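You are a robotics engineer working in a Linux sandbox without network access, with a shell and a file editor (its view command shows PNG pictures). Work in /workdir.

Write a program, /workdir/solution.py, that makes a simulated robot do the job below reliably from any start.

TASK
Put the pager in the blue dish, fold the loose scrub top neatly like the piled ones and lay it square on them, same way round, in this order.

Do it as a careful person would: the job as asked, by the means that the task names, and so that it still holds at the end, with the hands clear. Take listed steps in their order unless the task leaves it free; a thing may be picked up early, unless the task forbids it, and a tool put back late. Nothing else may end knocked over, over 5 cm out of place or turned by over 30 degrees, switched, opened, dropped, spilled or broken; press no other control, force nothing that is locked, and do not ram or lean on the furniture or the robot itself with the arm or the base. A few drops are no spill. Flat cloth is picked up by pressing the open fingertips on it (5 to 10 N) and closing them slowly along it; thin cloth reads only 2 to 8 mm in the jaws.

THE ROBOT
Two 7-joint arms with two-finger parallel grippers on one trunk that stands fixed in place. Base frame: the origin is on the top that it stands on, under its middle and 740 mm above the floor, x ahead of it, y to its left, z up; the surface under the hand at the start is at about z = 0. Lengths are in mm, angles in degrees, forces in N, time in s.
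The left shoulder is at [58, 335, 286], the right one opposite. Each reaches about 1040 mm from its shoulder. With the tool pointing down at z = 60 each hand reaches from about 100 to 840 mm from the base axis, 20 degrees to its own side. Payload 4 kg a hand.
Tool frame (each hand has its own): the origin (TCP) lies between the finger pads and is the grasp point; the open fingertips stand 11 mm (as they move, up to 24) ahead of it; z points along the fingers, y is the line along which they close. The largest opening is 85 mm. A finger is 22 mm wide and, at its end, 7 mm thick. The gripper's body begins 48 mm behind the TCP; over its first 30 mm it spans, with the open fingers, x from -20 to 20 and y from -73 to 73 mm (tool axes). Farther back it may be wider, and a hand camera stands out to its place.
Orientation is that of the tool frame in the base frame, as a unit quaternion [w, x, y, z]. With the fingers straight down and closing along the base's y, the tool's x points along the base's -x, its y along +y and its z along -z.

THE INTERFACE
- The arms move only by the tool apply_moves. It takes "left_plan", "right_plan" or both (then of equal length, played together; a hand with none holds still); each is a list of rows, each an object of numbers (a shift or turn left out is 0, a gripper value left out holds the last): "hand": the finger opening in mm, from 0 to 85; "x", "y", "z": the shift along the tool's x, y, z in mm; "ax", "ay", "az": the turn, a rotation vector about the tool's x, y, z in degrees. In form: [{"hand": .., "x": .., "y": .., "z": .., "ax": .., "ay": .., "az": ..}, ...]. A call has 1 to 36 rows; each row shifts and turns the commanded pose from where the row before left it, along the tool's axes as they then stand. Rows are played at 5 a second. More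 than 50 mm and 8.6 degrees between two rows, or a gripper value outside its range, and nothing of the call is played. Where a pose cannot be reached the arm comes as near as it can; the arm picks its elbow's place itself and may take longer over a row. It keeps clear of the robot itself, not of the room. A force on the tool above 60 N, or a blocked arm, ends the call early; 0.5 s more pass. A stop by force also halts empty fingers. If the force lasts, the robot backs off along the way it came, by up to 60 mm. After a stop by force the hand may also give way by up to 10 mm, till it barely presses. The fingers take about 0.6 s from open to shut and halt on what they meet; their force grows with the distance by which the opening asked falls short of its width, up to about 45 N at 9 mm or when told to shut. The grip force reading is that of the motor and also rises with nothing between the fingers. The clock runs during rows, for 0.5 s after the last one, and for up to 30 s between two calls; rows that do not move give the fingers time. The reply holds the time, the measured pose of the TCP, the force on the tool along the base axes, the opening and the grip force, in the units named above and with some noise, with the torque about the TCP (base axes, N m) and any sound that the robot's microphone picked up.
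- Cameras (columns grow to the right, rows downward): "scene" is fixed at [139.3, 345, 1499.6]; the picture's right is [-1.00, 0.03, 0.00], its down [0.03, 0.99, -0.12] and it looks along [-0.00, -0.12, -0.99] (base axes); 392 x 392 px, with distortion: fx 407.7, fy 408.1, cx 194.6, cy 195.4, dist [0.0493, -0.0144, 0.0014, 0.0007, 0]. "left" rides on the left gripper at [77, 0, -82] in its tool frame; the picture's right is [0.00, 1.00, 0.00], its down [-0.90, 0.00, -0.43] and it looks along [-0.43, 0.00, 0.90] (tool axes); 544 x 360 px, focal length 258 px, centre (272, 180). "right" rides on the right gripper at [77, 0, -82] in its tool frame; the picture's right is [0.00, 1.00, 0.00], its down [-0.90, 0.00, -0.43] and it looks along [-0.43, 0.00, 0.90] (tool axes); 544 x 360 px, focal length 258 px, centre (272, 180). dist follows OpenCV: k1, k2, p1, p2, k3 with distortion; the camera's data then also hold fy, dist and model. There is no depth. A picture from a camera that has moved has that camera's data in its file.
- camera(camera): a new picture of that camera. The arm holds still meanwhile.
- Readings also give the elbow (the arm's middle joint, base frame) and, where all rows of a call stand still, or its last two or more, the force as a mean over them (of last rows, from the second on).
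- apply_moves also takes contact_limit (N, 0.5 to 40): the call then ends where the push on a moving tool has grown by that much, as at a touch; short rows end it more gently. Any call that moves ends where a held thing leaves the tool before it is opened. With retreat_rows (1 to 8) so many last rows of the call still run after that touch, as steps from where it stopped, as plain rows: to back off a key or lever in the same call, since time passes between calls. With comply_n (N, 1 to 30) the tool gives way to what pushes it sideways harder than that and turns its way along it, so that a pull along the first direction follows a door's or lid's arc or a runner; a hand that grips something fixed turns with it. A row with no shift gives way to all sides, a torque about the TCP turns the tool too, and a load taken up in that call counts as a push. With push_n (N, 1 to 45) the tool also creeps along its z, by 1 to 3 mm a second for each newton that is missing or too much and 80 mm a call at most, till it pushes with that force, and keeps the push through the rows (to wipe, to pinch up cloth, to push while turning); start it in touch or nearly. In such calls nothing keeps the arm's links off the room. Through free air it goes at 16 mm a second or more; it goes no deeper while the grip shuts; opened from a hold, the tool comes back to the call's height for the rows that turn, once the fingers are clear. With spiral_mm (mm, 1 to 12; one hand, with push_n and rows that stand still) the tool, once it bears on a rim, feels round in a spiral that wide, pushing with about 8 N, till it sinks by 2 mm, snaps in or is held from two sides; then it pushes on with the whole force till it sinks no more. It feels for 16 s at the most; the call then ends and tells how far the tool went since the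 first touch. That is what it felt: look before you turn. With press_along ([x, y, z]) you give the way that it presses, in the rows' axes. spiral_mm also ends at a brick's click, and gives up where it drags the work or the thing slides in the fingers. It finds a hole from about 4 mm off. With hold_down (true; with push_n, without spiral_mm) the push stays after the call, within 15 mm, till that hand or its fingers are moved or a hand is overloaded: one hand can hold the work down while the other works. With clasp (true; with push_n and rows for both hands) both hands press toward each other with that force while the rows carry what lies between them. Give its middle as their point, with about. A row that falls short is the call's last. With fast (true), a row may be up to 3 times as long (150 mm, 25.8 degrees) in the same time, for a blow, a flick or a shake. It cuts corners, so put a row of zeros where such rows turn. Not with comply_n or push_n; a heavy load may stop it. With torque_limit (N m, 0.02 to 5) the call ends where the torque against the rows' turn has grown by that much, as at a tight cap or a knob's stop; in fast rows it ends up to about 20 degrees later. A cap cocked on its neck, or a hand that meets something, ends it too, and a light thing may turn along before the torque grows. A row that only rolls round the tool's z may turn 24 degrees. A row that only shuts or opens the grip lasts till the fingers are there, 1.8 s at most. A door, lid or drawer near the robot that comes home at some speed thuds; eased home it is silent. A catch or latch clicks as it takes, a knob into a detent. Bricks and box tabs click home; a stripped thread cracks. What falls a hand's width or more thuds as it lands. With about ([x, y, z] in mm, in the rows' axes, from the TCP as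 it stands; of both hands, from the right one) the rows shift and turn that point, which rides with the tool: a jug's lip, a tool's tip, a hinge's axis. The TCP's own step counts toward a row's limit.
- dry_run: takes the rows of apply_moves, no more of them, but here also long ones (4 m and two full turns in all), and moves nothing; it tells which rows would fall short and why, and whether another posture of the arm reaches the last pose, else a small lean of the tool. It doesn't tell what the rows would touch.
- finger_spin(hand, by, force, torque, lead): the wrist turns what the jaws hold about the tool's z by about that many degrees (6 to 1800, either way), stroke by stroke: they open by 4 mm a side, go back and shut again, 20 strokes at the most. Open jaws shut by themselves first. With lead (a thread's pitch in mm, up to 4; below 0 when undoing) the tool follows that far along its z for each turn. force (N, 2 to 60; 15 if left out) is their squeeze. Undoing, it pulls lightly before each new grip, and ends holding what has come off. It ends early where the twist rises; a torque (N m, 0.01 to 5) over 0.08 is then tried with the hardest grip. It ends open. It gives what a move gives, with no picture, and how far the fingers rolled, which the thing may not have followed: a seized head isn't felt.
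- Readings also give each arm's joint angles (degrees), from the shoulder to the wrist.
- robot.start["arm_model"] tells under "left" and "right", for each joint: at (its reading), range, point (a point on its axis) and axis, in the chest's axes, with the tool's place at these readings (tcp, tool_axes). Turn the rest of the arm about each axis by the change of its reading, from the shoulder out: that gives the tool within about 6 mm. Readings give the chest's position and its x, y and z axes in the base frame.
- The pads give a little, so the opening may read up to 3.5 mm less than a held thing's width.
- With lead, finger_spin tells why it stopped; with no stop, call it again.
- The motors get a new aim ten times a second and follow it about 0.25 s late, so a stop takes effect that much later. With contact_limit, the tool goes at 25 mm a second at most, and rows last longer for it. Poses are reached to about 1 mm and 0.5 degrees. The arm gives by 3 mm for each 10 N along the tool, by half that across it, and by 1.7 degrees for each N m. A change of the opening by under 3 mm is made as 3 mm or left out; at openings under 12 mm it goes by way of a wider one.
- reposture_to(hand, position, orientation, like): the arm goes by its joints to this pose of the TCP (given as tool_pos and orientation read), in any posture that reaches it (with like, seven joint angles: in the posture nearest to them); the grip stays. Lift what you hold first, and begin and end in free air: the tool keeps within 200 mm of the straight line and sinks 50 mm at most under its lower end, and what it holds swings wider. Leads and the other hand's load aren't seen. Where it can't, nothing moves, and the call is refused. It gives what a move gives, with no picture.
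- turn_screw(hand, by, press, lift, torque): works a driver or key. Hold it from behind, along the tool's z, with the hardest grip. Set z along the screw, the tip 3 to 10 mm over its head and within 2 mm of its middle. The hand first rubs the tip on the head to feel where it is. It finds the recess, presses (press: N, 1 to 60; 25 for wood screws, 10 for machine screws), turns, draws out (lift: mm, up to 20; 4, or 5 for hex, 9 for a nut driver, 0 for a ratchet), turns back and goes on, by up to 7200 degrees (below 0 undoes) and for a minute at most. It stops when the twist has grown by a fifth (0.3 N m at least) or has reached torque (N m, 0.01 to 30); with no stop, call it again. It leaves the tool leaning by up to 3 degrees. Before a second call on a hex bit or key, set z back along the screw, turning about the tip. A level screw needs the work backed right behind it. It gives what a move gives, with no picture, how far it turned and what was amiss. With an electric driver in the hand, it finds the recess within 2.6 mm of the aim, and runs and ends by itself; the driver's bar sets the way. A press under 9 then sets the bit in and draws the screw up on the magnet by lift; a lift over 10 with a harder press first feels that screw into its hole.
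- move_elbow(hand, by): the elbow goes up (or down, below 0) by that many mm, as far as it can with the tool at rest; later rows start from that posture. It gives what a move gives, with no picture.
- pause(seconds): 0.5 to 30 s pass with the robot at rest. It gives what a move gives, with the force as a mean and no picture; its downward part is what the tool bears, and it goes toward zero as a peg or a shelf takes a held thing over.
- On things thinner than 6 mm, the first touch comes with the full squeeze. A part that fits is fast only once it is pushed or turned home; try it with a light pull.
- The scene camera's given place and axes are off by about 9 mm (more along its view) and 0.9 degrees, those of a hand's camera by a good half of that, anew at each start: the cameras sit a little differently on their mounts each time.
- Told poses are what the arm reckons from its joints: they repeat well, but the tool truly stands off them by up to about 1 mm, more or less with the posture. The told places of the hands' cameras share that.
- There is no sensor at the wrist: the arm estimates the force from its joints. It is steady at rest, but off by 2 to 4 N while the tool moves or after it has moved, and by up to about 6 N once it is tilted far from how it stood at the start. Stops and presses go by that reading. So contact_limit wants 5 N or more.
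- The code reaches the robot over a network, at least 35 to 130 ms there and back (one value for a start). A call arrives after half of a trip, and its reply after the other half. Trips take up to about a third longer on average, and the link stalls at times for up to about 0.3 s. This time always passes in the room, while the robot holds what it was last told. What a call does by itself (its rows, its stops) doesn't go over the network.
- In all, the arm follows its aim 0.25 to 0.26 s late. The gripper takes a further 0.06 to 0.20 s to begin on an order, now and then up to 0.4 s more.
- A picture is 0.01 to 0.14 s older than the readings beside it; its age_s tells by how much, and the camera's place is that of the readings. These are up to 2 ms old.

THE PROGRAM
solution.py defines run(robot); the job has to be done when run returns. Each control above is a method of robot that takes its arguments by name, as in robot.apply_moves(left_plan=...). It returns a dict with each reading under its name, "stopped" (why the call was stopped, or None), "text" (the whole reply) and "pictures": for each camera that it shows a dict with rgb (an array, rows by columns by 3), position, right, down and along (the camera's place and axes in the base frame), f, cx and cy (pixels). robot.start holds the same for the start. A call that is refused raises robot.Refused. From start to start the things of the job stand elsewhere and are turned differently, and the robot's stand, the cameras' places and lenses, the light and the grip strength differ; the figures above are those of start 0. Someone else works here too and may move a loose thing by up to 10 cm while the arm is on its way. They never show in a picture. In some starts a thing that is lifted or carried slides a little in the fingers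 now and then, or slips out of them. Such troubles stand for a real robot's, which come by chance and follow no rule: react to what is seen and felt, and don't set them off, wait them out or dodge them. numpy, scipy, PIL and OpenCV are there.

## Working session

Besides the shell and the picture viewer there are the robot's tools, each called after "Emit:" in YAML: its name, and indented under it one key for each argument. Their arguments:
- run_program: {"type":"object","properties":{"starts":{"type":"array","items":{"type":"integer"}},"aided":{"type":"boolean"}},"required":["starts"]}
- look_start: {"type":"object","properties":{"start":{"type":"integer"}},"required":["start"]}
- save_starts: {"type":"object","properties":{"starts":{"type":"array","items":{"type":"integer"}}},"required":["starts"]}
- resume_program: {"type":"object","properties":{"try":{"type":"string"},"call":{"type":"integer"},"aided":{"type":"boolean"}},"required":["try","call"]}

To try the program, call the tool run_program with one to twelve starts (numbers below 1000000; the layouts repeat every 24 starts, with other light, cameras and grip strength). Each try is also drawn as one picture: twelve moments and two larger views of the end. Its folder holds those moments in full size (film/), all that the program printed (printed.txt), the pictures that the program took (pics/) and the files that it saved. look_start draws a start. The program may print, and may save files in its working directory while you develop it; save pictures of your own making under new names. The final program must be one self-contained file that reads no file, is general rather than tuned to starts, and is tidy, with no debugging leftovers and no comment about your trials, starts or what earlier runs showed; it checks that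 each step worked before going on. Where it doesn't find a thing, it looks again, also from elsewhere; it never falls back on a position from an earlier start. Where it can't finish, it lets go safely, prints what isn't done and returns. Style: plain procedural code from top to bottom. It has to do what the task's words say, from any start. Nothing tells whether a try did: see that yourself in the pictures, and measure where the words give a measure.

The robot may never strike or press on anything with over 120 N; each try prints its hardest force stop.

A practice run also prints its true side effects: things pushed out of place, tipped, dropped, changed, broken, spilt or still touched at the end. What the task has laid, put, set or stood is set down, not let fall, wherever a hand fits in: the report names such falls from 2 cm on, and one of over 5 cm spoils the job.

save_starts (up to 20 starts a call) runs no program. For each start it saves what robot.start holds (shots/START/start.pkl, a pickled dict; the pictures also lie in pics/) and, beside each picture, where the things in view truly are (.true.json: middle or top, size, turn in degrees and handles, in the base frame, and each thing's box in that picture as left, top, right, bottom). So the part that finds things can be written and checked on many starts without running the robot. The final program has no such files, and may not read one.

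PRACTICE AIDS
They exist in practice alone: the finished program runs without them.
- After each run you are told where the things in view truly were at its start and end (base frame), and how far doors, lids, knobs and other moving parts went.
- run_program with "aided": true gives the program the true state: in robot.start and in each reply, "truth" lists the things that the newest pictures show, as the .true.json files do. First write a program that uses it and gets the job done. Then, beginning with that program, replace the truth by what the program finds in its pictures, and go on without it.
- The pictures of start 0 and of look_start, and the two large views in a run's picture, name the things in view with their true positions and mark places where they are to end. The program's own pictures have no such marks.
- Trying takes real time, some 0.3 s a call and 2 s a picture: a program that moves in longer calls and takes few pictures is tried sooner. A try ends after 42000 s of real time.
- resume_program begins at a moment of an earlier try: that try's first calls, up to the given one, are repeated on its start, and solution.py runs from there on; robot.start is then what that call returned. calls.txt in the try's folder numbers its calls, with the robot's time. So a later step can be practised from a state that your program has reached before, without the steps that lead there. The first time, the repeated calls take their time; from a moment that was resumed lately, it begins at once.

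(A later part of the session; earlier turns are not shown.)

```bash
cd /workdir; cat src/a_head.py src/b_motion.py
```

```text
"""Put the pager in the blue dish, then fold the loose scrub top and lay it on the pile.

The top is spread face up, turned over with one side folded, and folded on the other side.
It is then folded across by whichever end both hands reach, and laid on the pile face up.
Every step starts from a new picture.
Lengths are in mm, angles in degrees. A frame is (origin xy, azimuth of its x axis).
"""
import cv2
import numpy as np
from scipy.spatial.transform import Rotation

HANDS = ("left", "right")
SHOULDER = {"left": np.array([58.0, 335.0, 286.0]), "right": np.array([58.0, -335.0, 286.0])}
UPPER_ARM, FOREARM, HAND, TIPS = 420.0, 314.0, 309.0, 20.0

TABLE_DEPTH = 715.0
PAGER_SIZE, PAGER_HEIGHT = (72.0, 46.0), 20.0
DISH_SIZE, DISH_HEIGHT = (150.0, 110.0), 25.0
PILE_SIZE = (368.0, 282.0)
PILE_OUTLINE = [(-181, -140), (148, -140), (157, -90), (176, -76), (162, -35), (162, 35),
                (176, 76), (157, 90), (148, 140), (-181, 140), (-181, -140)]

# The top's cut: x runs from the middle of the neck away from the hem, y to the left of that.
NECKLINE = [(0, 0), (3, 35), (10, 60), (20, 76), (2, 91), (-41, 208), (-126, 364)]
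COLLAR_TIP, HEM = 20.0, -660.0
LETTERING = (-172.0, -75.0)
SHOULDER_WIDTH, HEM_WIDTH = 280.0, 277.0

state = {}


class Trouble(Exception):
    """A step did not work out."""


class Slip(Trouble):
    """What the fingers held has left them."""


# ---------------------------------------------------------------- geometry

def unit(angle):
    return np.array([np.cos(np.radians(angle)), np.sin(np.radians(angle))])


def azimuth(vector):
    return float(np.degrees(np.arctan2(vector[1], vector[0])))


def wrap(angle, period=360.0):
    return (angle + period / 2) % period - period / 2


def norm(vector):
    return float(np.linalg.norm(vector))


def xyz(xy, z):
    return np.array([xy[0], xy[1], z], float)


def axes_of(frame):
    return np.array([unit(frame[1]), unit(frame[1] + 90)])


def to_base(frame, points):
    return frame[0] + np.asarray(points, float) @ axes_of(frame)


def to_local(frame, points):
    return (np.asarray(points, float) - frame[0]) @ axes_of(frame).T


def rectangle(size):
    x, y = size[0] / 2, size[1] / 2
    return [(x, -y), (x, y), (-x, y), (-x, -y), (x, -y)]


def clearance(frame, size, points):
    """How far points lie outside a rectangle about a frame's origin; negative inside it."""
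    beyond = abs(to_local(frame, points)) - np.array(size) / 2
    return np.linalg.norm(np.maximum(beyond, 0), axis=-1) + np.minimum(beyond.max(-1), 0)


def shoulder_x(y):
    """Where the top's upper edge is, at y from its middle."""
    return float(np.interp(abs(y), [p[1] for p in NECKLINE], [p[0] for p in NECKLINE]))


def neck_outline(right, left):
    """The top's upper edge from y = right to y = left."""
    ys = sorted({right, left} | {s * y for _, y in NECKLINE for s in (-1, 1) if right < s * y < left})
    return [(shoulder_x(y), y) for y in ys]


# ---------------------------------------------------------------- arms
# An aim is (x, y, z, heading, lean x, lean y): the fingers point down with the camera on the
# side of the heading, and are then leaned about their tips by so many degrees toward x and y.

def reading(hand, name):
    return state["reply"][f"{hand}_{name}"]


def pose_of(hand):
    w, x, y, z = reading(hand, "orientation")
    return np.array(reading(hand, "tool_pos"), float), Rotation.from_quat([x, y, z, w]).as_matrix()


def orientation(heading, lean):
    c, s = unit(heading)
    down = np.array([[c, s, 0], [s, -c, 0], [0, 0, -1]])
    return Rotation.from_rotvec([lean[1], -lean[0], 0], degrees=True).as_matrix() @ down


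def tip_swing(axes):
    """How far a lean about the TCP carries the fingertips."""
    return TIPS * (axes[:, 2] + (0, 0, 1))


def pose_at(target):
    axes = orientation(target[3], target[4:])
    return target[:3] - tip_swing(axes), axes


def outward(hand, position):
    return azimuth(position[:2] - SHOULDER[hand][:2])


def aim_now(hand):
    """The hand's present aim, its heading counted the way the wrist is wound."""
    position, axes = pose_of(hand)
    lean = np.degrees(np.arccos(np.clip(-axes[2, 2], -1, 1))) * unit(azimuth(axes[:, 2]))
    heading = -azimuth(orientation(0, lean).T @ axes[:, 0])
    wound = outward(hand, position) + reading(hand, "joint angles")[6] * (-1 if hand == "left" else 1)
    return np.array([*(position + tip_swing(axes)), wound + wrap(heading - wound), *lean])


def strain(hand, position, leans):
    """For each lean, how far the arm is outside its easy range at this place, or its wrist behind the table."""
    tilt = np.radians(np.linalg.norm(leans, axis=1))
    fingers = np.column_stack([np.radians(leans) * np.sinc(tilt / np.pi)[:, None], -np.cos(tilt)])
    wrist = position - (0, 0, TIPS) - (HAND + TIPS) * fingers - SHOULDER[hand]
    span, radius = np.linalg.norm(wrist, axis=1), np.linalg.norm(wrist[:, :2], axis=1)
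    bend = np.arccos(np.clip((FOREARM ** 2 + span ** 2 - UPPER_ARM ** 2) / (2 * FOREARM * span), -1, 1))
    slope = np.arctan2(wrist[:, 2], radius) - bend
    forearm = np.column_stack([np.cos(slope)[:, None] * wrist[:, :2] / radius[:, None], np.sin(slope)])
    kink = np.degrees(np.arccos(np.clip((forearm * fingers).sum(1), -1, 1)))
    excess = [3 * (span - 711), 3 * (275 - span), 10 * (kink - 106), 150 - radius]
    if "room" in state:
        excess.append(-3 * (to_local(state["room"], (wrist + SHOULDER[hand])[:, :2])[:, 0] + TABLE_DEPTH))
    return (np.maximum(excess, 0) ** 2).sum(0)


def aim(hand, xy, z, heading, lean=(0, 0), level=False):
    """An aim with the asked lean, or the nearest one in easy reach; level keeps the fingertips level."""
    span = np.arange(-76, 77, 2.0)
    changes = span[:, None] * unit(heading) if level else np.stack(np.meshgrid(span, span), -1).reshape(-1, 2)
    position = xyz(xy, z)
    lean = lean + changes[np.argmin(strain(hand, position, lean + changes) + (changes ** 2).sum(1))]
    out = outward(hand, position)
    return np.array([*position, out + wrap(heading - out), *lean])


def shifted(start, xy=(0, 0), z=0):
    return start + [xy[0], xy[1], z, 0, 0, 0]


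def play(paths, openings=(), **options):
    """Plays one row for each aim of each hand's path; the first rows set these openings."""
    for first in range(0, max(map(len, paths.values())), 36):
        plans = {}
        for hand, path in paths.items():
            position, axes = pose_of(hand)
            rows = plans[f"{hand}_plan"] = []
            for k, target in enumerate(path[first:first + 36], first):
                goal, goal_axes = pose_at(target)
                shift = axes.T @ (goal - position)
                turn = Rotation.from_matrix(axes.T @ goal_axes).as_rotvec(degrees=True)
                shift, turn = shift * 49.5 / max(49.5, norm(shift)), turn * 8.5 / max(8.5, norm(turn))
                position, axes = position + axes @ shift, axes @ Rotation.from_rotvec(turn, degrees=True).as_matrix()
                rows.append(dict(zip(("x", "y", "z", "ax", "ay", "az"), np.round([*shift, *turn], 3).tolist())))
                if k < len(openings):
                    rows[-1]["hand"] = float(openings[k])
        state["reply"] = state["robot"].apply_moves(**plans, **options)
        dbg_call(paths, first, options) #DBG
        stopped = state["reply"]["stopped"]
        if stopped and "contact_limit" in options:
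            return
        if stopped:
            raise Slip("it slipped out of the fingers") if "left the tool" in stopped else Trouble(stopped)


def move(ways, step=45, opening=None, **options):
    """Moves the hands together through their lists of aims, by at most step mm a row."""
    paths = {hand: [aim_now(hand)] for hand in ways}
    for targets in zip(*ways.values()):
        changes = [target - paths[hand][-1] for hand, target in zip(ways, targets)]
        count = int(np.ceil(max(max(norm(change[:3]) / step, norm(change[3:]) / 7.5, 1) for change in changes)))
        for hand, change in zip(ways, changes):
            start = paths[hand][-1]
            paths[hand] += [start + change * k / count for k in range(1, count + 1)]
    play({hand: path[1:] for hand, path in paths.items()}, [] if opening is None else [opening], **options)


def untwist(hand, target):
    """Brings the arm to an aim in free air by its joints, with the elbow up."""
    sign, out = (-1 if hand == "left" else 1), outward(hand, target)
    position, axes = pose_at(target)
    x, y, z, w = Rotation.from_matrix(axes).as_quat().tolist()
    like = [sign * out, 30, 0, 80, 0, 70, sign * float(target[3] - out)]
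    dbg('   untwist', hand, target.round(), reading(hand, "joint angles")) #DBG
    try:
        state["reply"] = state["robot"].reposture_to(hand=hand, position=position.tolist(), orientation=[w, x, y, z],
                                                     like=like)
    except state["robot"].Refused as refusal:
        dbg('   refused', str(refusal)[:150]) #DBG
        if norm(target - aim_now(hand)) > 40:
            raise Trouble(f"the {hand} arm cannot get there") from refusal
    dbg('   ->', reading(hand, "joint angles")) #DBG


def travel(targets):
    """Brings the open hands through free air to {hand: aim}, unless they are there."""
    if any(norm(target - aim_now(hand)) > 6 or reading(hand, "width") < 80 for hand, target in targets.items()):
        move({hand: [target] for hand, target in targets.items()}, opening=85)
    for hand, target in targets.items():
        if norm(target - aim_now(hand)) > 40 or abs(reading(hand, "joint angles")[2]) > 60:
            untwist(hand, target)


def set_opening(hands, opening):
    play({hand: [aim_now(hand)] for hand in hands}, [opening])


def rise(hands, by=80):
    move({hand: [shifted(aim_now(hand), z=by)] for hand in hands})


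def tip_height(target, opening=0):
    """How high an aim is when the fingertips touch the table."""
    axes = orientation(target[3], target[4:])
    return TIPS - axes[2, 2] * (np.interp(opening, [0, 40, 60, 85], [23, 22, 19, 11]) - TIPS) + 11 * abs(axes[2, 0])


def holds(hand):
    return reading(hand, "width") > 1.0


def pinch(spots, opening=36, height=1.5, inward=None, tilt=0, creep=0, sweep=0):
    """Pinches up cloth at {hand: (xy, heading, lean toward the heading)}.

    At an edge, inward points onto the cloth: tilt lowers the outer finger, which first sweeps
    the edge inward with the inner one in the air, and the hand creeps inward as it shuts.
    """
    way = np.zeros(2) if inward is None else unit(inward)
    todo = list(spots)
    for attempt in range(3):
        ways = {}
        for hand in todo:
            xy, heading, lean = spots[hand]
            target = aim(hand, xy, 22, heading, tilt * way + lean * unit(heading), level=True)
            down = shifted(target, z=height + tip_height(target) - 22)
            steep = down + [0, 0, 6, 0, *(9 * way)] if sweep else down
            ways[hand] = [shifted(steep, -sweep * way, z) for z in (70, 40, 10, 4, 0)]
            if sweep:
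                ways[hand] += [shifted(steep, -share * sweep * way) for share in (0.75, 0.5, 0.25, 0)] + [down]
        move(ways, opening=opening)
        if any(norm(aim_now(hand)[:3] - aims[-1][:3]) > 20 for hand, aims in ways.items()):
            dbg('   approach fell short') #DBG
            move({hand: [shifted(aims[-1], z=30), aims[-1]] for hand, aims in ways.items()})
        shares = np.array([0, *np.linspace(0, 1, max(7, round(opening / 7))), 1])
        play({hand: [shifted(aim_now(hand), share * creep * way) for share in shares] for hand in todo},
             opening * (1 - shares), push_n=7.5 + attempt)
        dbg_status('pinch') #DBG
        state["pinches"].update({hand: aim_now(hand) for hand in todo})
        todo = [hand for hand in todo if not holds(hand)]
        if not todo:
            return
        rise(todo, 40)
        opening = min(85, opening + 8)
    raise Trouble("the fingers could not pinch up the cloth")


def lean_grip(hand, lean):
    """Leans a hand that has pinched up a ridge along that ridge, its grip loosened so as not to twist it."""
    start = aim_now(hand)
    target = np.array([*start[:4], *(lean * unit(outward(hand, start)))])
    target[2] = tip_height(target) + 7
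    set_opening([hand], 30)
    move({hand: [shifted(start, z=4), target]})
    set_opening([hand], 0)
    dbg_status('leaned %d' % lean) #DBG


def carry(ways, step=35):
    """Carries pinched cloth through {hand: [(xy, z, heading), ...]}."""
    move({hand: [aim(hand, *point) for point in way] for hand, way in ways.items()}, step)
    dbg_status('carried') #DBG
    if any(reading(hand, "width") < 0.3 for hand in ways):
        raise Slip("it slipped out of the fingers")


def release(direction, stroke, opening=36):
    """Opens the hands and strokes the cloth's end flat along a direction, through [(distance, rise, lean), ...]."""
    dips = {hand: opening / 2 * abs(pose_of(hand)[1][2, 1]) for hand in HANDS}
    play({hand: [shifted(aim_now(hand), z=max(0, dip - 4))] for hand, dip in dips.items()}, [opening])
    way, starts = unit(direction), {hand: aim_now(hand) for hand in HANDS}
    move({hand: [aim(hand, now[:2] + d * way, now[2] + z, now[3], now[4:] + lean * way) for d, z, lean in stroke]
          for hand, now in starts.items()}, 15)
    rise(HANDS, 85)


def unpinch(direction, opening, floor):
    """Sets pinched ridges down so that their feet trail toward a direction, and draws them out that way."""
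    way, dip, arcs, paths = unit(direction), 0.2, {}, {}
    shares = np.array([0, 0, 0, 0, *np.linspace(0.15, 1, 11)])

    def tilt_error(target):
        closing = orientation(target[3], target[4:])[:, 1]
        return abs(closing[2] * np.sign(closing[:2] @ way) + dip)

    for hand, outboard in zip(HANDS, (unit(direction - 90), unit(direction + 90))):
        start = aim_now(hand)
        turn = np.array([0, 0, 0, 1, 0, 0] if norm(start[4:]) > 40 else [0, 0, 0, 0, *way])
        ends = [aim(hand, start[:2] + x * way + y * outboard, floor + 35, start[3], start[4:])
                for x, y in ((-42, 0), (opening / 2 + 3, 4))]
        first, last = (min((end + angle * turn for angle in range(-50, 51)), key=tilt_error) for end in ends)
        paths[hand] = np.linspace(first, last, len(shares))
        for share, target in zip(shares, paths[hand]):
            target[2] = floor + 7 - 3 * share + tip_height(target, share * opening) + share * opening / 2 * dip
        arcs[hand] = [shifted(paths[hand][0], x * way, z) for x, z in ((33, 50), (17, 33), (5, 16), (0, 5))]
    move(arcs, 10)
    play(paths, opening * shares)
    dbg_status('drawn'); dbg_peek() #DBG
    rise(HANDS)


def press_and_slide(ways, z, push, opening):
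    """Presses the fingertips lightly on the cloth at height z and slides it along {hand: [(xy, heading), ...]}."""
    paths = {}
    for hand, way in ways.items():
        aims = [aim(hand, xy, z + 19, heading, level=True) for xy, heading in way]
        paths[hand] = [shifted(target, z=tip_height(target, opening) - 19) for target in aims]
    move({hand: [shifted(path[0], z=75)] for hand, path in paths.items()}, opening=opening)
    move({hand: [shifted(path[0], z=10), path[0]] for hand, path in paths.items()}, 25)
    play({hand: path[:1] * 3 + path for hand, path in paths.items()}, push_n=push)
    dbg_status('slid') #DBG
    rise(ways)
```

```bash
cd /workdir; cat src/d_steps.py
```

```text
# ---------------------------------------------------------------- looking

def calibrate(hand, picture):
    """How a hand's camera sits on its mount, by this picture and the earlier ones."""
    opening, errors = reading(hand, "width"), state["mount errors"][hand]
    if opening > 80 and len(errors) < 5:
        error = mount_error(picture, pose_of(hand), opening)
        if error is not None:
            errors.append(error)
            dbg('  mount', hand, error * [1, 1, 1, 57.3]) #DBG
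    return np.median(errors, 0) if errors else np.zeros(4)


def look(hand):
    """A new, prepared picture from a hand's camera."""
    picture = state["robot"].camera(camera=hand)["pictures"][hand]
    dbg_look(hand, picture) #DBG
    return prepare(picture, pose_of(hand), reading(hand, "width"), calibrate(hand, picture))


def viewpoint(hand, xy, z, heading):
    """An aim at height z that shows xy; where the hand has to lean, it stays back."""
    lean, inward = 6 * unit(heading) * (z > 350), -unit(outward(hand, xy))
    for back in range(0, 400, 20):
        target = aim(hand, xy + back * inward, z, heading, lean)
        if z * np.tan(np.radians((lean - target[4:]) @ inward)) < back + 40:
            break
    return target


def hover(spots):
    """Brings the open hands to where they show {hand: (xy, z, heading)}."""
    travel({hand: viewpoint(hand, *spot) for hand, spot in spots.items()})


def seek(hand, name, spot, find):
    """Looks from (xy, z, heading) till find() sees the thing, from higher up and other sides if need be."""
    xy, z, heading = spot
    for higher, turn in ((0, 0), (100, -35), (min(300, 520 - z), 25)):
        hover({hand: (xy, z + higher, heading + turn)})
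        found = find([look(hand)])
        if found is not None:
            return found
        dbg('  not seen:', name) #DBG
    raise Trouble(f"could not find {name}")


def easy_heading(hand, xy, heading):
    """This heading or its opposite: the one that winds the wrist less and keeps the camera off the robot."""
    out = outward(hand, xy)

    def trouble(angle):
        posts = (np.zeros(2), SHOULDER[HANDS[hand == "left"]][:2])
        return abs(angle - out) + 2 * max(0, 150 - min(norm(xy + 77 * unit(angle) - post) for post in posts))

    return min((out + wrap(heading + turn - out) for turn in (0, 180)), key=trouble)


# ---------------------------------------------------------------- places
# In the room's frame x = 0 is the table's far edge and y = 0 the side of the pile.
# The top is folded in a lane along the robot's front: x = 0 is its near fold, y = 0 its hem.

def room(x, y):
    return to_base(state["room"], (x, y))


def in_room(xy):
    return to_local(state["room"], xy)


def lane(x, y):
    return to_base(state["lane"], (x, y))


def facing(angle):
    return state["lane"][1] + angle


def off_pile(points):
    return clearance(state["pile"], PILE_SIZE, points)


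def set_room(edge, pile):
    side = to_local(edge, to_base(pile, PILE_OUTLINE))[:, 1].max() + 8
    state["room"], state["pile"] = (to_base(edge, (0, side)), edge[1]), pile


def set_lane():
    """Lays the lane clear of the pile, the dish, the arms' feet and the table's edges.

    Its side is 1 if it lies to the robot's left, where both hands reach the hem, and -1 if it
    lies to the right, where both reach the shoulders.
    """
    origins = np.stack(np.meshgrid(np.arange(80, 190, 3.0), np.arange(-600, 0, 3.0)), -1).reshape(-1, 1, 2)
    cloth = [(x, y) for x in range(0, 391, 39) for y in (0, 40, 80, 120, 250, 400, 550)]
    choices = []
    for angle in range(-15, 16):
        frames = (origins, angle)
        pile = off_pile(to_base(frames, cloth)).min(1)
        hand, collar = (clearance(state["dish"], DISH_SIZE, to_base(frames, points)).min(1) for points in
                        ([(-45, 640), (0, 655)], [(60, 685), (135, 670), (210, 685), (340, 625)]))
        depths = -in_room(to_base(frames, [(415, 550), (275, 650), (0, 0)]))[..., 0]
        feet = -to_local(frames, [SHOULDER[name][:2] for name in HANDS])[..., 0].max(1)
        wishes = ((pile, 44, 4), (pile, 56, 0.1), (hand, 12, 2), (collar, 0, 0.1), (feet, 100, 0.5),
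                  (depths.min(1), 22, 1), (TABLE_DEPTH - depths.max(1), 0, 2))
        cost = sum(weight * np.maximum(least - gap, 0) ** 2 for gap, least, weight in wishes)
        ahead, aside = (to_base(frames, (0, -HEM / 2))[:, 0] @ axes_of((0, angle)).T).T
        cost = cost + 2 * angle ** 2 + 0.1 * (ahead - 167) ** 2 + 0.02 * (abs(aside) - 210) ** 2
        choices.append((cost.min(), angle, origins[cost.argmin(), 0]))
    _, angle, origin = min(choices)
    state["lane"] = (origin, float(angle))
    state["side"] = 1 if lane(0, -HEM / 2)[1] > 0 else -1


# ---------------------------------------------------------------- the steps

def survey():
    """Finds the table's edge, the pile, the loose top, the dish and the pager."""
    finders = {"edge": find_table_edge,
               "pile": lambda pictures: find_pile(pictures, (450, 0), 850, 50),
               "top": lambda pictures: find_loose_top(pictures, (450, 0), 850),
               "dish": lambda pictures: find_dish(pictures, (450, 0), 850),
               "pager": lambda pictures: find_pager(pictures[-1:], (350, -200), 550)
               or find_pager(pictures[-2:-1], (350, 200), 550)}
    found = dict.fromkeys(finders)
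    for hand in HANDS:
        if hand in state["reply"]["pictures"]:
            calibrate(hand, state["reply"]["pictures"][hand])
    for spots in (((380, 300), (380, -300)), ((450, 50), (680, -470)), ((250, 600), (300, -100))):
        travel({hand: aim(hand, spot, 490, 0, (12, 0)) for hand, spot in zip(HANDS, spots)})
        pictures = [look(hand) for hand in HANDS]
        found = {name: found[name] or find(pictures) for name, find in finders.items()}
        if all(found.values()):
            state.update(found)
            set_room(found["edge"], found["pile"])
            dbg('survey', {k: (v[0].round().tolist(), round(v[1], 1)) for k, v in found.items()}) #DBG
            return
    raise Trouble("could not find the " + " or the ".join(name for name in found if not found[name]))


def locate_pager(hand, near):
    """The pager's frame as seen from right above it."""
    for _ in range(4):
        pager = seek(hand, "the pager", (near[0], 150, easy_heading(hand, near[0], near[1])),
                     lambda pictures: find_pager(pictures, near[0], 1.1 * reading(hand, "tool_pos")[2]))
        dbg('  pager', pager[0], round(pager[1]), round(state['score'], 2)) #DBG
        if norm(pager[0] - pose_of(hand)[0][:2]) < 25 and pose_of(hand)[0][2] < 200:
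            break
        near = pager
    return pager


def pick_pager(hand, pager):
    """Grips the pager across its width, with the fingertips just clear of what it lies on."""
    heading = easy_heading(hand, pager[0], pager[1])
    move({hand: [aim(hand, pager[0], z, heading, level=True) for z in (90, 50)]}, opening=70)
    move({hand: [aim(hand, pager[0], 22, heading, level=True)]}, 10, contact_limit=8)
    if state["reply"]["stopped"]:
        rise([hand], 5)
    set_opening([hand], 37)
    if abs(reading(hand, "width") - PAGER_SIZE[1]) > 6:
        raise Trouble("the fingers missed the pager")
    return aim_now(hand)[2]


def bring_pager(hand, grip_height):
    """Carries the pager low over the table and sets it down in the dish, wherever that now is."""
    start, dish, z = aim_now(hand), state["dish"], grip_height + 45
    heading = easy_heading(hand, dish[0], dish[1] + 90)
    ys = in_room(start[:2])[1], in_room(dish[0])[1]
    way = [shifted(start, z=45)]
    if abs(ys[1] - ys[0]) > 250:
        way += [aim(hand, room(-150, y), z, turn) for y, turn in zip(np.linspace(*ys, 5)[[1, 3]], (start[3], heading))]
    move({hand: way + [aim(hand, dish[0], z, heading)]}, 35)
    seen = find_outline([look(hand)], "dish", rectangle(DISH_SIZE), dish, DISH_HEIGHT - 2)
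    for higher in (130, 260):
        if seen is None:
            move({hand: [aim(hand, dish[0], z + higher, heading)]})
            seen = find_dish([look(hand)], dish[0], 300)
    if seen is None:
        raise Trouble("could not find the dish")
    state["dish"], heading = seen, heading + wrap(seen[1] + 90 - heading, 180)
    move({hand: [aim(hand, seen[0], height, heading, level=True) for height in (z, z - 12)]})
    for limit in (6, 8):
        move({hand: [aim(hand, seen[0], 22, heading, level=True)]}, 10, contact_limit=limit)
        if aim_now(hand)[2] < grip_height + 9:
            break
    if reading(hand, "width") < PAGER_SIZE[1] - 6:
        raise Trouble("the pager slipped out of the fingers")
    dbg_status('set down') #DBG
    set_opening([hand], 62)
    rise([hand], 60)


def put_pager_in_dish():
    upright = np.zeros((1, 2))
    hand = min(HANDS, key=lambda hand: sum(strain(hand, xyz(state[name][0], 25), upright)[0]
                                           for name in ("pager", "dish")))
    other = HANDS[hand == "left"]
    hover({other: (SHOULDER[other][:2] + (330, 150 if other == "left" else -150), 350, 0)})
    pager = state["pager"]
    for _ in range(7):
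        pager = locate_pager(hand, pager)
        if norm(pager[0] - state["dish"][0]) < 200:
            state["dish"] = seek(hand, "the dish", (state["dish"][0], 220, aim_now(hand)[3]),
                                 lambda pictures: find_dish(pictures, state["dish"][0], 300))
            corners = to_local(state["dish"], to_base(pager, rectangle(PAGER_SIZE)))
            dbg('  in dish', abs(corners).max(0)) #DBG
            if np.all(abs(corners) < np.array(DISH_SIZE) / 2):
                return
        try:
            bring_pager(hand, pick_pager(hand, pager))
        except Trouble as trouble:
            print(f"Taking the pager anew: {trouble}.")
            let_go()
        now = aim_now(hand)
        pager = (now[:2], now[3])
    raise Trouble("the pager would not stay in the fingers")


def over_pile(turn=-90):
    return state["pile"][0], 440, state["pile"][1] + turn


def over_packet():
    return state["packet"][0], 440, state["packet"][1] - 90 * state["side"]


def locate_pile(turn=-90):
    return seek("right", "the pile", over_pile(turn),
                lambda pictures: find_pile(pictures, state["pile"][0], 420, state.get("pile height", 60) - 10))


def measure_pile():
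    """Finds the pile's place and, by a light touch, its height."""
    set_room(state["edge"], locate_pile())
    xy, heading = state["pile"][0], aim_now("right")[3]
    move({"right": [aim("right", xy, 150, heading, level=True)]})
    move({"right": [aim("right", xy, 20, heading, level=True)]}, 10, contact_limit=7)
    state["pile height"] = aim_now("right")[2] - tip_height(aim_now("right"), 85)
    dbg_status('pile height %.1f' % state["pile height"]) #DBG
    rise(["right"], 150)


def locate_shoulder():
    """The loose top's frame as seen from right above its flat shoulder."""
    top = state["top"]
    for _ in range(4):
        hover({"left": (to_base(top, (-55, -230)), 150, top[1] - 28)})
        seen = find_outline([look("left")], "cloth", neck_outline(-330, -60), top, 3, 30)
        if seen is not None and norm(to_local(top, to_base(seen, (-55, -230))) - (-55, -230)) < 20:
            return seen
        middle = to_base(top, (-150, -50))
        top = seen or seek("left", "the loose top", (middle, 480, top[1]),
                           lambda pictures: find_loose_top(pictures, middle, 600))
    raise Trouble("could not find the loose top's shoulder")


def spread_top():
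    """Lifts the top by a shoulder and the hem's corner on that side, and lays it out in the lane, face up."""
    set_lane()
    dbg('lane', state["lane"], state["side"]) #DBG
    top, flip = locate_shoulder(), 90 * (state["side"] - 1)
    pinch({"left": (to_base(top, (shoulder_x(232) - 6.5, -232)), top[1] - 28, 0)})
    carry({"left": [(to_base(top, (-70, -120)), 220, top[1] + 20)]})
    corner = seek("right", "the hem's corner", (to_base(top, (-145, -365)), 170, top[1] + 150 + flip),
                  lambda pictures: find_hem_corner(pictures, top))
    dbg('corner', corner[0], round(corner[1])) #DBG
    pinch({"right": (to_base(corner, (23, 23)), corner[1] + 90 + flip, 0)}, height=-1)
    near = 115 + max(to_local(state["lane"], SHOULDER[hand][:2])[0] for hand in HANDS)
    far = 453
    while far > 350 and (min(off_pile(lane(far - 5, y)) for y in (25, 125)) < 40 or in_room(lane(far, 605))[0] > 20):
        far -= 5
    dbg('near', near, 'far', far) #DBG
    way = [(238, 630), (near + 120, 600), (near, far - near + 35), (far - 300, 340), (far, 40)]
    left = [(278, 425, 330, 45), (258, 545, 500, 70)] + [(x, 605, z, 70) for x, z in way]
    right = [(238, 85, 250, 130), (248, 50, 500, 100)] + [(min(x, far - 5), 25, z, 90) for x, z in way]
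    carry({"left": [(lane(x, y), z, facing(turn)) for x, y, z, turn in left],
           "right": [(lane(x, y), z, facing(turn + flip)) for x, y, z, turn in right]})
    release(facing(0), [(5, 0, 0), (7, 15, 0)], opening=40)
    state["body"] = (lane(far - 212, 665), facing(90))


def look_at_top(right, left, find_hem):
    """Looks at both ends of the top as it lies in the lane.

    Gives the picture of the neck, the neck's frame and what find_hem() sees in the body's frame.
    """
    body, heading = state["body"], facing(90 * state["side"])
    spots = {hand: (to_base(body, (x, -30)), 280, heading) for hand, x in zip(HANDS, (-60, HEM + 60))}
    hover(spots)

    def find_neck(pictures):
        neck = find_outline(pictures, "cloth", neck_outline(right, left), body, 4)
        return neck and (pictures, neck)

    pictures, neck = seek("left", "the collar", spots["left"], find_neck)
    state["body"] = (neck[0], facing(90))
    dbg('neck', neck[0], round(neck[1] - facing(90), 1)) #DBG
    return pictures, neck, seek("right", "the hem", spots["right"], find_hem)


def hem_near(pictures, y):
    """The hem's edge at y of the body's frame; its usual place if it touches the pile."""
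    hem = edge_point(pictures, state["body"], (HEM, y), 180, z=3)
    return np.array([HEM, y]) if hem is None and off_pile(to_base(state["body"], (HEM, y))) < 33 else hem


def table_width(frame, point):
    """How far the table reaches from a point of a frame, straight across the lane."""
    return -in_room(to_base(frame, point))[0] / unit(facing(0) - state["room"][1])[0]


def turn_over():
    """Lifts the top by its far fold line and lays it face down toward the robot, that side folded in."""
    _, neck, hem = look_at_top(-150, 130, lambda pictures: hem_near(pictures, -161))
    spots = to_base(neck, (shoulder_x(152) - 18, -152)), to_base(state["body"], hem + (22, 0))
    dbg('hem', hem, 'spots', spots) #DBG
    heading = facing(90 * state["side"])
    pinch({hand: (spot, heading, 0) for hand, spot in zip(HANDS, spots)}, 45)
    past_edge = table_width(state["lane"], (0, 450)) < 460
    hang = [(488, 520), (488, 400)] if past_edge else [(560, 540), (470, 450)]
    way = [(to_local(state["lane"], spots[0])[0] - 28, 100), (338, 540), *hang, (288, 300), (70, 110), (0, 33)]
    carry({hand: [(lane(x, y), z, heading) for x, z in way] for hand, y in zip(HANDS, (631, 25))})
    release(facing(180), [(20, 0, 0), (22, 15, 0)])
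    state["body"] = (lane(135, 666), facing(90))


def fold_far_side():
    """Folds the far side in by its sleeve and the hem's corner."""
    pictures, _, (near, far) = look_at_top(-250, 60, lambda shown: find_strip_end(shown, state["body"], (125, 255)))
    body, heading = state["body"], facing(90 * state["side"])
    reach = min(table_width(body, (-120, 0)) - 20, 275)
    sleeve = edge_point(pictures, body, (shoulder_x(reach - 15), 15 - reach), 0, 20, 3)
    fold = edge_point(pictures, body, (-100, 138), 90)
    if sleeve is None or fold is None:
        raise Trouble("the top does not lie flat")
    half = np.clip(SHOULDER_WIDTH - fold[1] + 4, 134, 148)
    spots = {"left": np.array([sleeve[0] - 36, -reach]), "right": far + (22, 22)}
    travels = {"left": 2 * (reach - half - 27), "right": 2 * (near[1] - far[1] - 22 - HEM_WIDTH - 22)}
    dbg('near', near, 'far', far, 'fold', fold, 'sleeve', sleeve, 'reach', reach, 'travels', travels) #DBG
    pinch({hand: (to_base(body, spot), heading, 0) for hand, spot in spots.items()}, height=0)
    ways = {}
    for hand, spot in spots.items():
        radius = (travels[hand] - 18) / 2
        arc = [(18 + radius * (1 - c), 29 + 0.9 * radius * s) for c, s in map(unit, range(30, 180, 30))]
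        ways[hand] = [(to_base(body, spot + (0, y)), z, heading) for y, z in arc + [(travels[hand], 36)]]
    carry(ways, 25)
    release(facing(180), [(31, 0, 0), (33, 15, 0)])


def look_at_strip():
    """Checks the top as folded lengthwise. Gives the picture of its neck, its hem's corners and its chest's middle."""
    halves = (SHOULDER_WIDTH / 2,) * 2
    pictures, _, corners = look_at_top(-110, 110, lambda pictures: find_strip_end(pictures, state["body"], halves))
    sides = [edge_point(pictures, state["body"], (-150, side * halves[0]), side * 90, 160) for side in (1, -1)]
    dbg('strip', corners, sides, [edge_point(pictures, state["body"], (x, -141), -90, 8) for x in (-40, -70, -100, -130)]) #DBG
    if any(side is None for side in sides) or corners[0][1] - corners[1][1] > HEM_WIDTH + 45:
        raise Trouble("the sides did not stay folded")
    return pictures, corners, (sides[0] + sides[1]) / 2


def bite_corners(left, right, toward):
    """Bites two corners of the strip, given in the body's frame. Gives the frame of that end, x along the strip."""
    spots = dict(zip(HANDS, to_base(state["body"], [left, right])))
    middle = (spots["left"] + spots["right"]) / 2
    end = (middle, azimuth(to_base(state["body"], toward) - middle))
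    heading = end[1] - 90 * state["side"]
    hover({hand: (spot, 200, heading) for hand, spot in spots.items()})
    pinch({hand: (spot, heading, 0) for hand, spot in spots.items()}, 42, 3, end[1], 4)
    state["bites"] = {hand: to_local(end, spot) for hand, spot in spots.items()}
    dbg_peek() #DBG
    return end


def carry_end(*legs):
    """Carries the bitten end along legs of (frame, [(x, z, slope of the cloth), ...]); a slanting end stays so."""
    carry({hand: [(to_base(frame, (x - inset * unit(slope)[0], 0.99 * y)), 24 + z - inset * unit(slope)[1],
                   frame[1] - 90 * state["side"]) for frame, way in legs for x, z, slope in way]
           for hand, (inset, y) in state["bites"].items()})


def lay_end_down(frame, way):
    """Brings the bitten end down low and taut along a way, and strokes it flat."""
    carry_end((frame, way))
    release(frame[1], [(0, -3, 0), (55, -3, 0), (57, 15, 0)])


def fold_hem_over():
    """Draws the strip toward the pile by its hem, and folds the hem over to the shoulders: face down."""
    _, (near, far), chest = look_at_strip()
    hem = bite_corners(far + (15, 6), near + (15, -6), chest)
    carry_end((hem, [(27, 80, 130), (57, 200, 110), (-23, 260, 130), (-133, 260, 140), (22, 280, 90), (110, 265, 60)]))
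    guess = (to_base(hem, (402 - COLLAR_TIP, 0)), hem[1])
    pictures = [look(hand) for hand in HANDS]
    neck = ((find_outline(pictures, "cloth", neck_outline(-125, 125), guess, 4) or guess)[0], hem[1])
    sides = [edge_point(pictures, neck, (-110, side * SHOULDER_WIDTH / 2), side * 90, 100) for side in (1, -1)]
    chest = to_base(neck, (-110, 0) if any(side is None for side in sides) else (sides[0] + sides[1]) / 2)
    chest = (chest, azimuth(chest - hem[0]))
    dbg('mid-arc', neck[0], sides, 'axis', hem[1], chest[1]) #DBG
    lay_end_down(chest, [(-105, 190, 45), (-48, 90, 25), (-20, 36, 10), (0, 18, 0)])
    state["packet"] = (to_base(chest, (110 + COLLAR_TIP - PILE_SIZE[0] / 2, 0)), chest[1])


def fold_shoulders_over():
    """Draws the strip beside the pile by its shoulders, and folds them over the hem: face up.

    The hands stay low, or the sleeves would fall open.
    """
    pictures, corners, _ = look_at_strip()
    shoulders = find_shoulders(pictures, state["body"])
    dbg('shoulders', shoulders) #DBG
    if shoulders is None:
        raise Trouble("could not find the strip's shoulders")
    neck = bite_corners(shoulders[0] + (-25, -9), shoulders[1] + (-25, 9), np.mean(corners, 0))
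    guess = (room(-385, 232), state["room"][1] + 192)
    carry_end((neck, [(-15, 50, 150)]),
              (guess, [(-420, 80, 140), (-575, 100, 130), (-450, 130, 100), (-340, 115, 50), (-170, 115, 28)]))
    pictures = [look(hand) for hand in HANDS]
    sides = [edge_point(pictures, guess, (-70, side * HEM_WIDTH / 2), side * 90, 80, 10, 70) for side in (1, -1)]
    end = edge_point(pictures, guess, (0, 0), 0, 220, 6, 70)
    aside = 0 if any(side is None for side in sides) else (sides[0][1] + sides[1][1]) / 2
    hem = to_base(guess, (0 if end is None else end[0], aside))
    hem = (hem, azimuth(hem - to_base(guess, (-575, 0))))
    dbg('mid-arc', sides, end, in_room(hem[0]), hem[1] - state["room"][1]) #DBG
    lay_end_down(hem, [(-66, 120, 24), (-6, 115, 20), (20, 70, 12), (30, 32, 6), (34, 14, 0)])
    state["packet"] = (to_base(hem, (85 - PILE_SIZE[0] / 2, 0)), hem[1])


def fold_across():
    if state["side"] > 0:
        fold_hem_over()
    else:
        fold_shoulders_over()


def turn_packet():
    """Slides the folded top round so that both hands reach its collar, clear of the robot's post."""
    if state["side"] > 0:
        (x, y, turn), lag, presses = (-275, 238, 24), 12, (85, -130)
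    else:
        (x, y, turn), lag, presses = (-160, 215, 172), 4, (-130, 80)
    start, angle = state["packet"]
    end = room(x, y)

    def in_reach(heading):
        return strain("right", xyz(to_base((end, heading), (145, -105)), 95), -19 * unit(heading)[None])[0] < 900

    while state["side"] > 0 and turn > 2 and not in_reach(state["room"][1] + turn + lag):
        turn -= 1
    dbg('turn', turn) #DBG
    turn = wrap(state["room"][1] + turn - angle)
    frames = [(start + (end - start) * share, angle + turn * share) for share in np.linspace(0, 1, 11)]
    press_and_slide({hand: [(to_base(frame, (press, 0)), frame[1] + 90 * (state["side"] - 1)) for frame in frames]
                     for hand, press in zip(HANDS, presses)}, 17, 4, 60)
    state["packet"] = (end, angle + turn + lag)


def locate_packet():
    """The folded top's frame (origin between its shoulders), its length from there and its width."""
    guess, side = state["packet"], state["side"]
    packet, length = seek("left", "the folded top", over_packet(), lambda pictures: find_packet(pictures, guess))
    if side < 0:
        untwist("left", aim_now("left"))
    hover({hand: (to_base(packet, (-35, y * side)), 140, packet[1] - 90 * side) for hand, y in zip(HANDS, (150, -55))})
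    shoulders = find_shoulders([look(hand) for hand in HANDS], packet)
    dbg('packet', packet, 'length', length, 'near', shoulders) #DBG
    if shoulders is None:
        raise Trouble("could not find the folded top's shoulders")
    return (to_base(packet, shoulders.mean(0)), packet[1]), length, shoulders[0, 1] - shoulders[1, 1]


def carry_packet(frame, way, floor=0):
    """Carries the packet's held end through [(x, z), ...] of a frame."""
    ways = {hand: [] for hand in HANDS}
    for hand, (y, lean) in state["grips"].items():
        for x, z in way:
            xy = to_base(frame, (x, y))
            ways[hand].append((xy, 24 + floor + z, frame[1] - 90, lean * unit(outward(hand, xy))))
    carry(ways, 32)


def lay_on_pile():
    """Takes the packet by its shoulders and hem and lays it on the pile, fold first.

    A face-down packet turns over on the way. A face-up one goes to a pile that the left
    hand only reaches leaning, and that lean makes it hang a little aside.
    """
    side, floor = state["side"], state["pile height"]
    hover({"left": over_packet(), "right": over_pile(90)})
    views = [locate_pile(turn) for turn in (90, -90)]
    pile = state["pile"] = ((views[0][0] + views[1][0]) / 2, views[0][1] + wrap(views[1][1] - views[0][1]) / 2)
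    packet, length, width = locate_packet()
    half, heading, hem = width / 2 - 42, packet[1] - 90 * side, 2 * length - 640
    state["grips"] = {"left": (half, 0 if side > 0 else 42), "right": (-half, 0)}
    opening, creep = 85, 36
    inside = float(np.clip(hem + 35 - opening, 5, 40)) if side > 0 else 30
    dbg('inside', inside) #DBG
    spots = {hand: to_base(packet, (-inside - opening / 2, y * side)) for hand, (y, _) in state["grips"].items()}
    pinch({hand: (spot, heading, 0) for hand, spot in spots.items()},
          opening, -2, packet[1] + 180, 10, creep, inside + 8 if side > 0 else 0)
    if side < 0:
        lean_grip("left", norm(aim("left", to_base(pile, (70, -half)), floor + 35, pile[1] + 90)[4:]))
    dbg_peek() #DBG

    held, hang = (to_base(packet, (-inside - opening / 2 - creep, 0)), heading + 90), length - inside - opening
    lift = [(-10, 60), (-50, 190), (-110, 310), (-130, 400)] if side > 0 else [(0, 400)]
    carry_packet(held, lift)
    fold = (to_base(pile, ((8 if side > 0 else -5) - length / 2, 0)), pile[1] + 180)
    between = ((to_base(held, (lift[-1][0], 0)) + fold[0]) / 2, held[1] + wrap(fold[1] - held[1]) / 2)
    carry_packet(between, [(0, 430)])
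    landing = fold if side > 0 else (to_base(fold, (5, 15)), fold[1])
    carry_packet(landing, [(30, hang + 70), (30, hang + 25), (20, hang - 10), (-25, hang - 55)], floor)
    carry_packet(fold, [(-120, hang - 130), (70 - hang, 90), (-hang, 25) if side > 0 else (14 - hang, 76)], floor)
    if side > 0:
        release(pile[1], [(44, 0, 12), (88 + inside, -4, 24), (123 + inside, -12, 24)])
    else:
        unpinch(pile[1], opening, floor)
        hover({"left": (room(-200, 400), 300, facing(0))})
        dbg_extra(81) #DBG
        for y in (-half - 10, half + 10):
            stroke = [(to_base(pile, (x, y)), pile[1] + 90) for x in np.linspace(104, 142, 9)]
            press_and_slide({"right": stroke}, floor + 7, 5, 0)


def check_result():
    """Looks whether the top lies square on the pile, lettering up."""
    pile, z = state["pile"], state["pile height"]
    place = np.add(LETTERING, (PILE_SIZE[0] / 2 - COLLAR_TIP, 0))

    def find(pictures):
        words = lettering(pictures, to_base(pile, place), 110, z + 22)
        return words and (*words, patches(pictures, "cloth", pile[0], 400, z + 12)[0]["border"])

    hover({"left": (room(-200, 400), 300, facing(0)), "right": over_pile()})
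    middle, angle, border = seek("right", "the lettering", over_pile(), find)
    shift = to_local(pile, middle) - place
    overhang = abs(to_local(pile, border)).max(0) - np.array(PILE_SIZE) / 2
    dbg('lettering', shift, wrap(angle - pile[1] - 90, 180), 'overhang', overhang) #DBG
    dbg_extra() #DBG
    if np.any(abs(shift) > (45, 25)) or max(overhang) > 25 or abs(wrap(angle - pile[1] - 90, 180)) > 11:
        raise Trouble("the top does not lie square on the pile")


def let_go():
    """Lowers what the hands hold till it rests, opens them and lifts them clear."""
    holding = [hand for hand in HANDS if 0.3 < reading(hand, "width") < PAGER_SIZE[1] + 6]
    if holding:
        move({hand: [shifted(aim_now(hand), z=min(0, 26 - aim_now(hand)[2]))] for hand in holding}, contact_limit=8)
    low = [hand for hand in HANDS if aim_now(hand)[2] < 200]
    if low or holding:
        set_opening(set(low + holding), 62)
        rise(set(low + holding), 100)


def attempt(step):
    """Does a step. If the cloth slips out, lays it back where it was taken and begins the step anew."""
    for _ in range(2):
        try:
            return step()
        except Slip as slip:
            print(f"Taking the top anew: {slip}.")
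            dbg_status('SLIP'); dbg_peek() #DBG
            holding = [hand for hand in HANDS if holds(hand)]
            if holding:
                move({hand: [shifted(state["pinches"][hand], z=z) for z in (40, 4)] for hand in holding}, 25)
            let_go()
    return step()


STEPS = [("finding the things", survey), ("putting the pager in the dish", put_pager_in_dish),
         ("measuring the pile", measure_pile), ("spreading the top", spread_top),
         ("turning it over", turn_over), ("folding its far side", fold_far_side),
         ("folding it across", fold_across), ("turning the packet", turn_packet),
         ("laying it on the pile", lay_on_pile), ("checking that it lies square", check_result)]


def run(robot):
    state.update({"robot": robot, "reply": robot.start, "pinches": {}, "mount errors": {hand: [] for hand in HANDS}})
    first = dbg_begin(robot) #DBG
    for index, (_, step) in enumerate(STEPS):
        if dbg_step(index, first): continue #DBG
        try:
            attempt(step)
        except (Trouble, robot.Refused) as trouble:
            print(f"Stopped: {trouble}. Not done: {', '.join(name for name, _ in STEPS[index:])}.")
            try:
                let_go()
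            except (Trouble, robot.Refused) as trouble:
                print(f"Could not clear the hands: {trouble}.")
            return
    print("The pager is in the dish and the folded top lies on the pile.")
```

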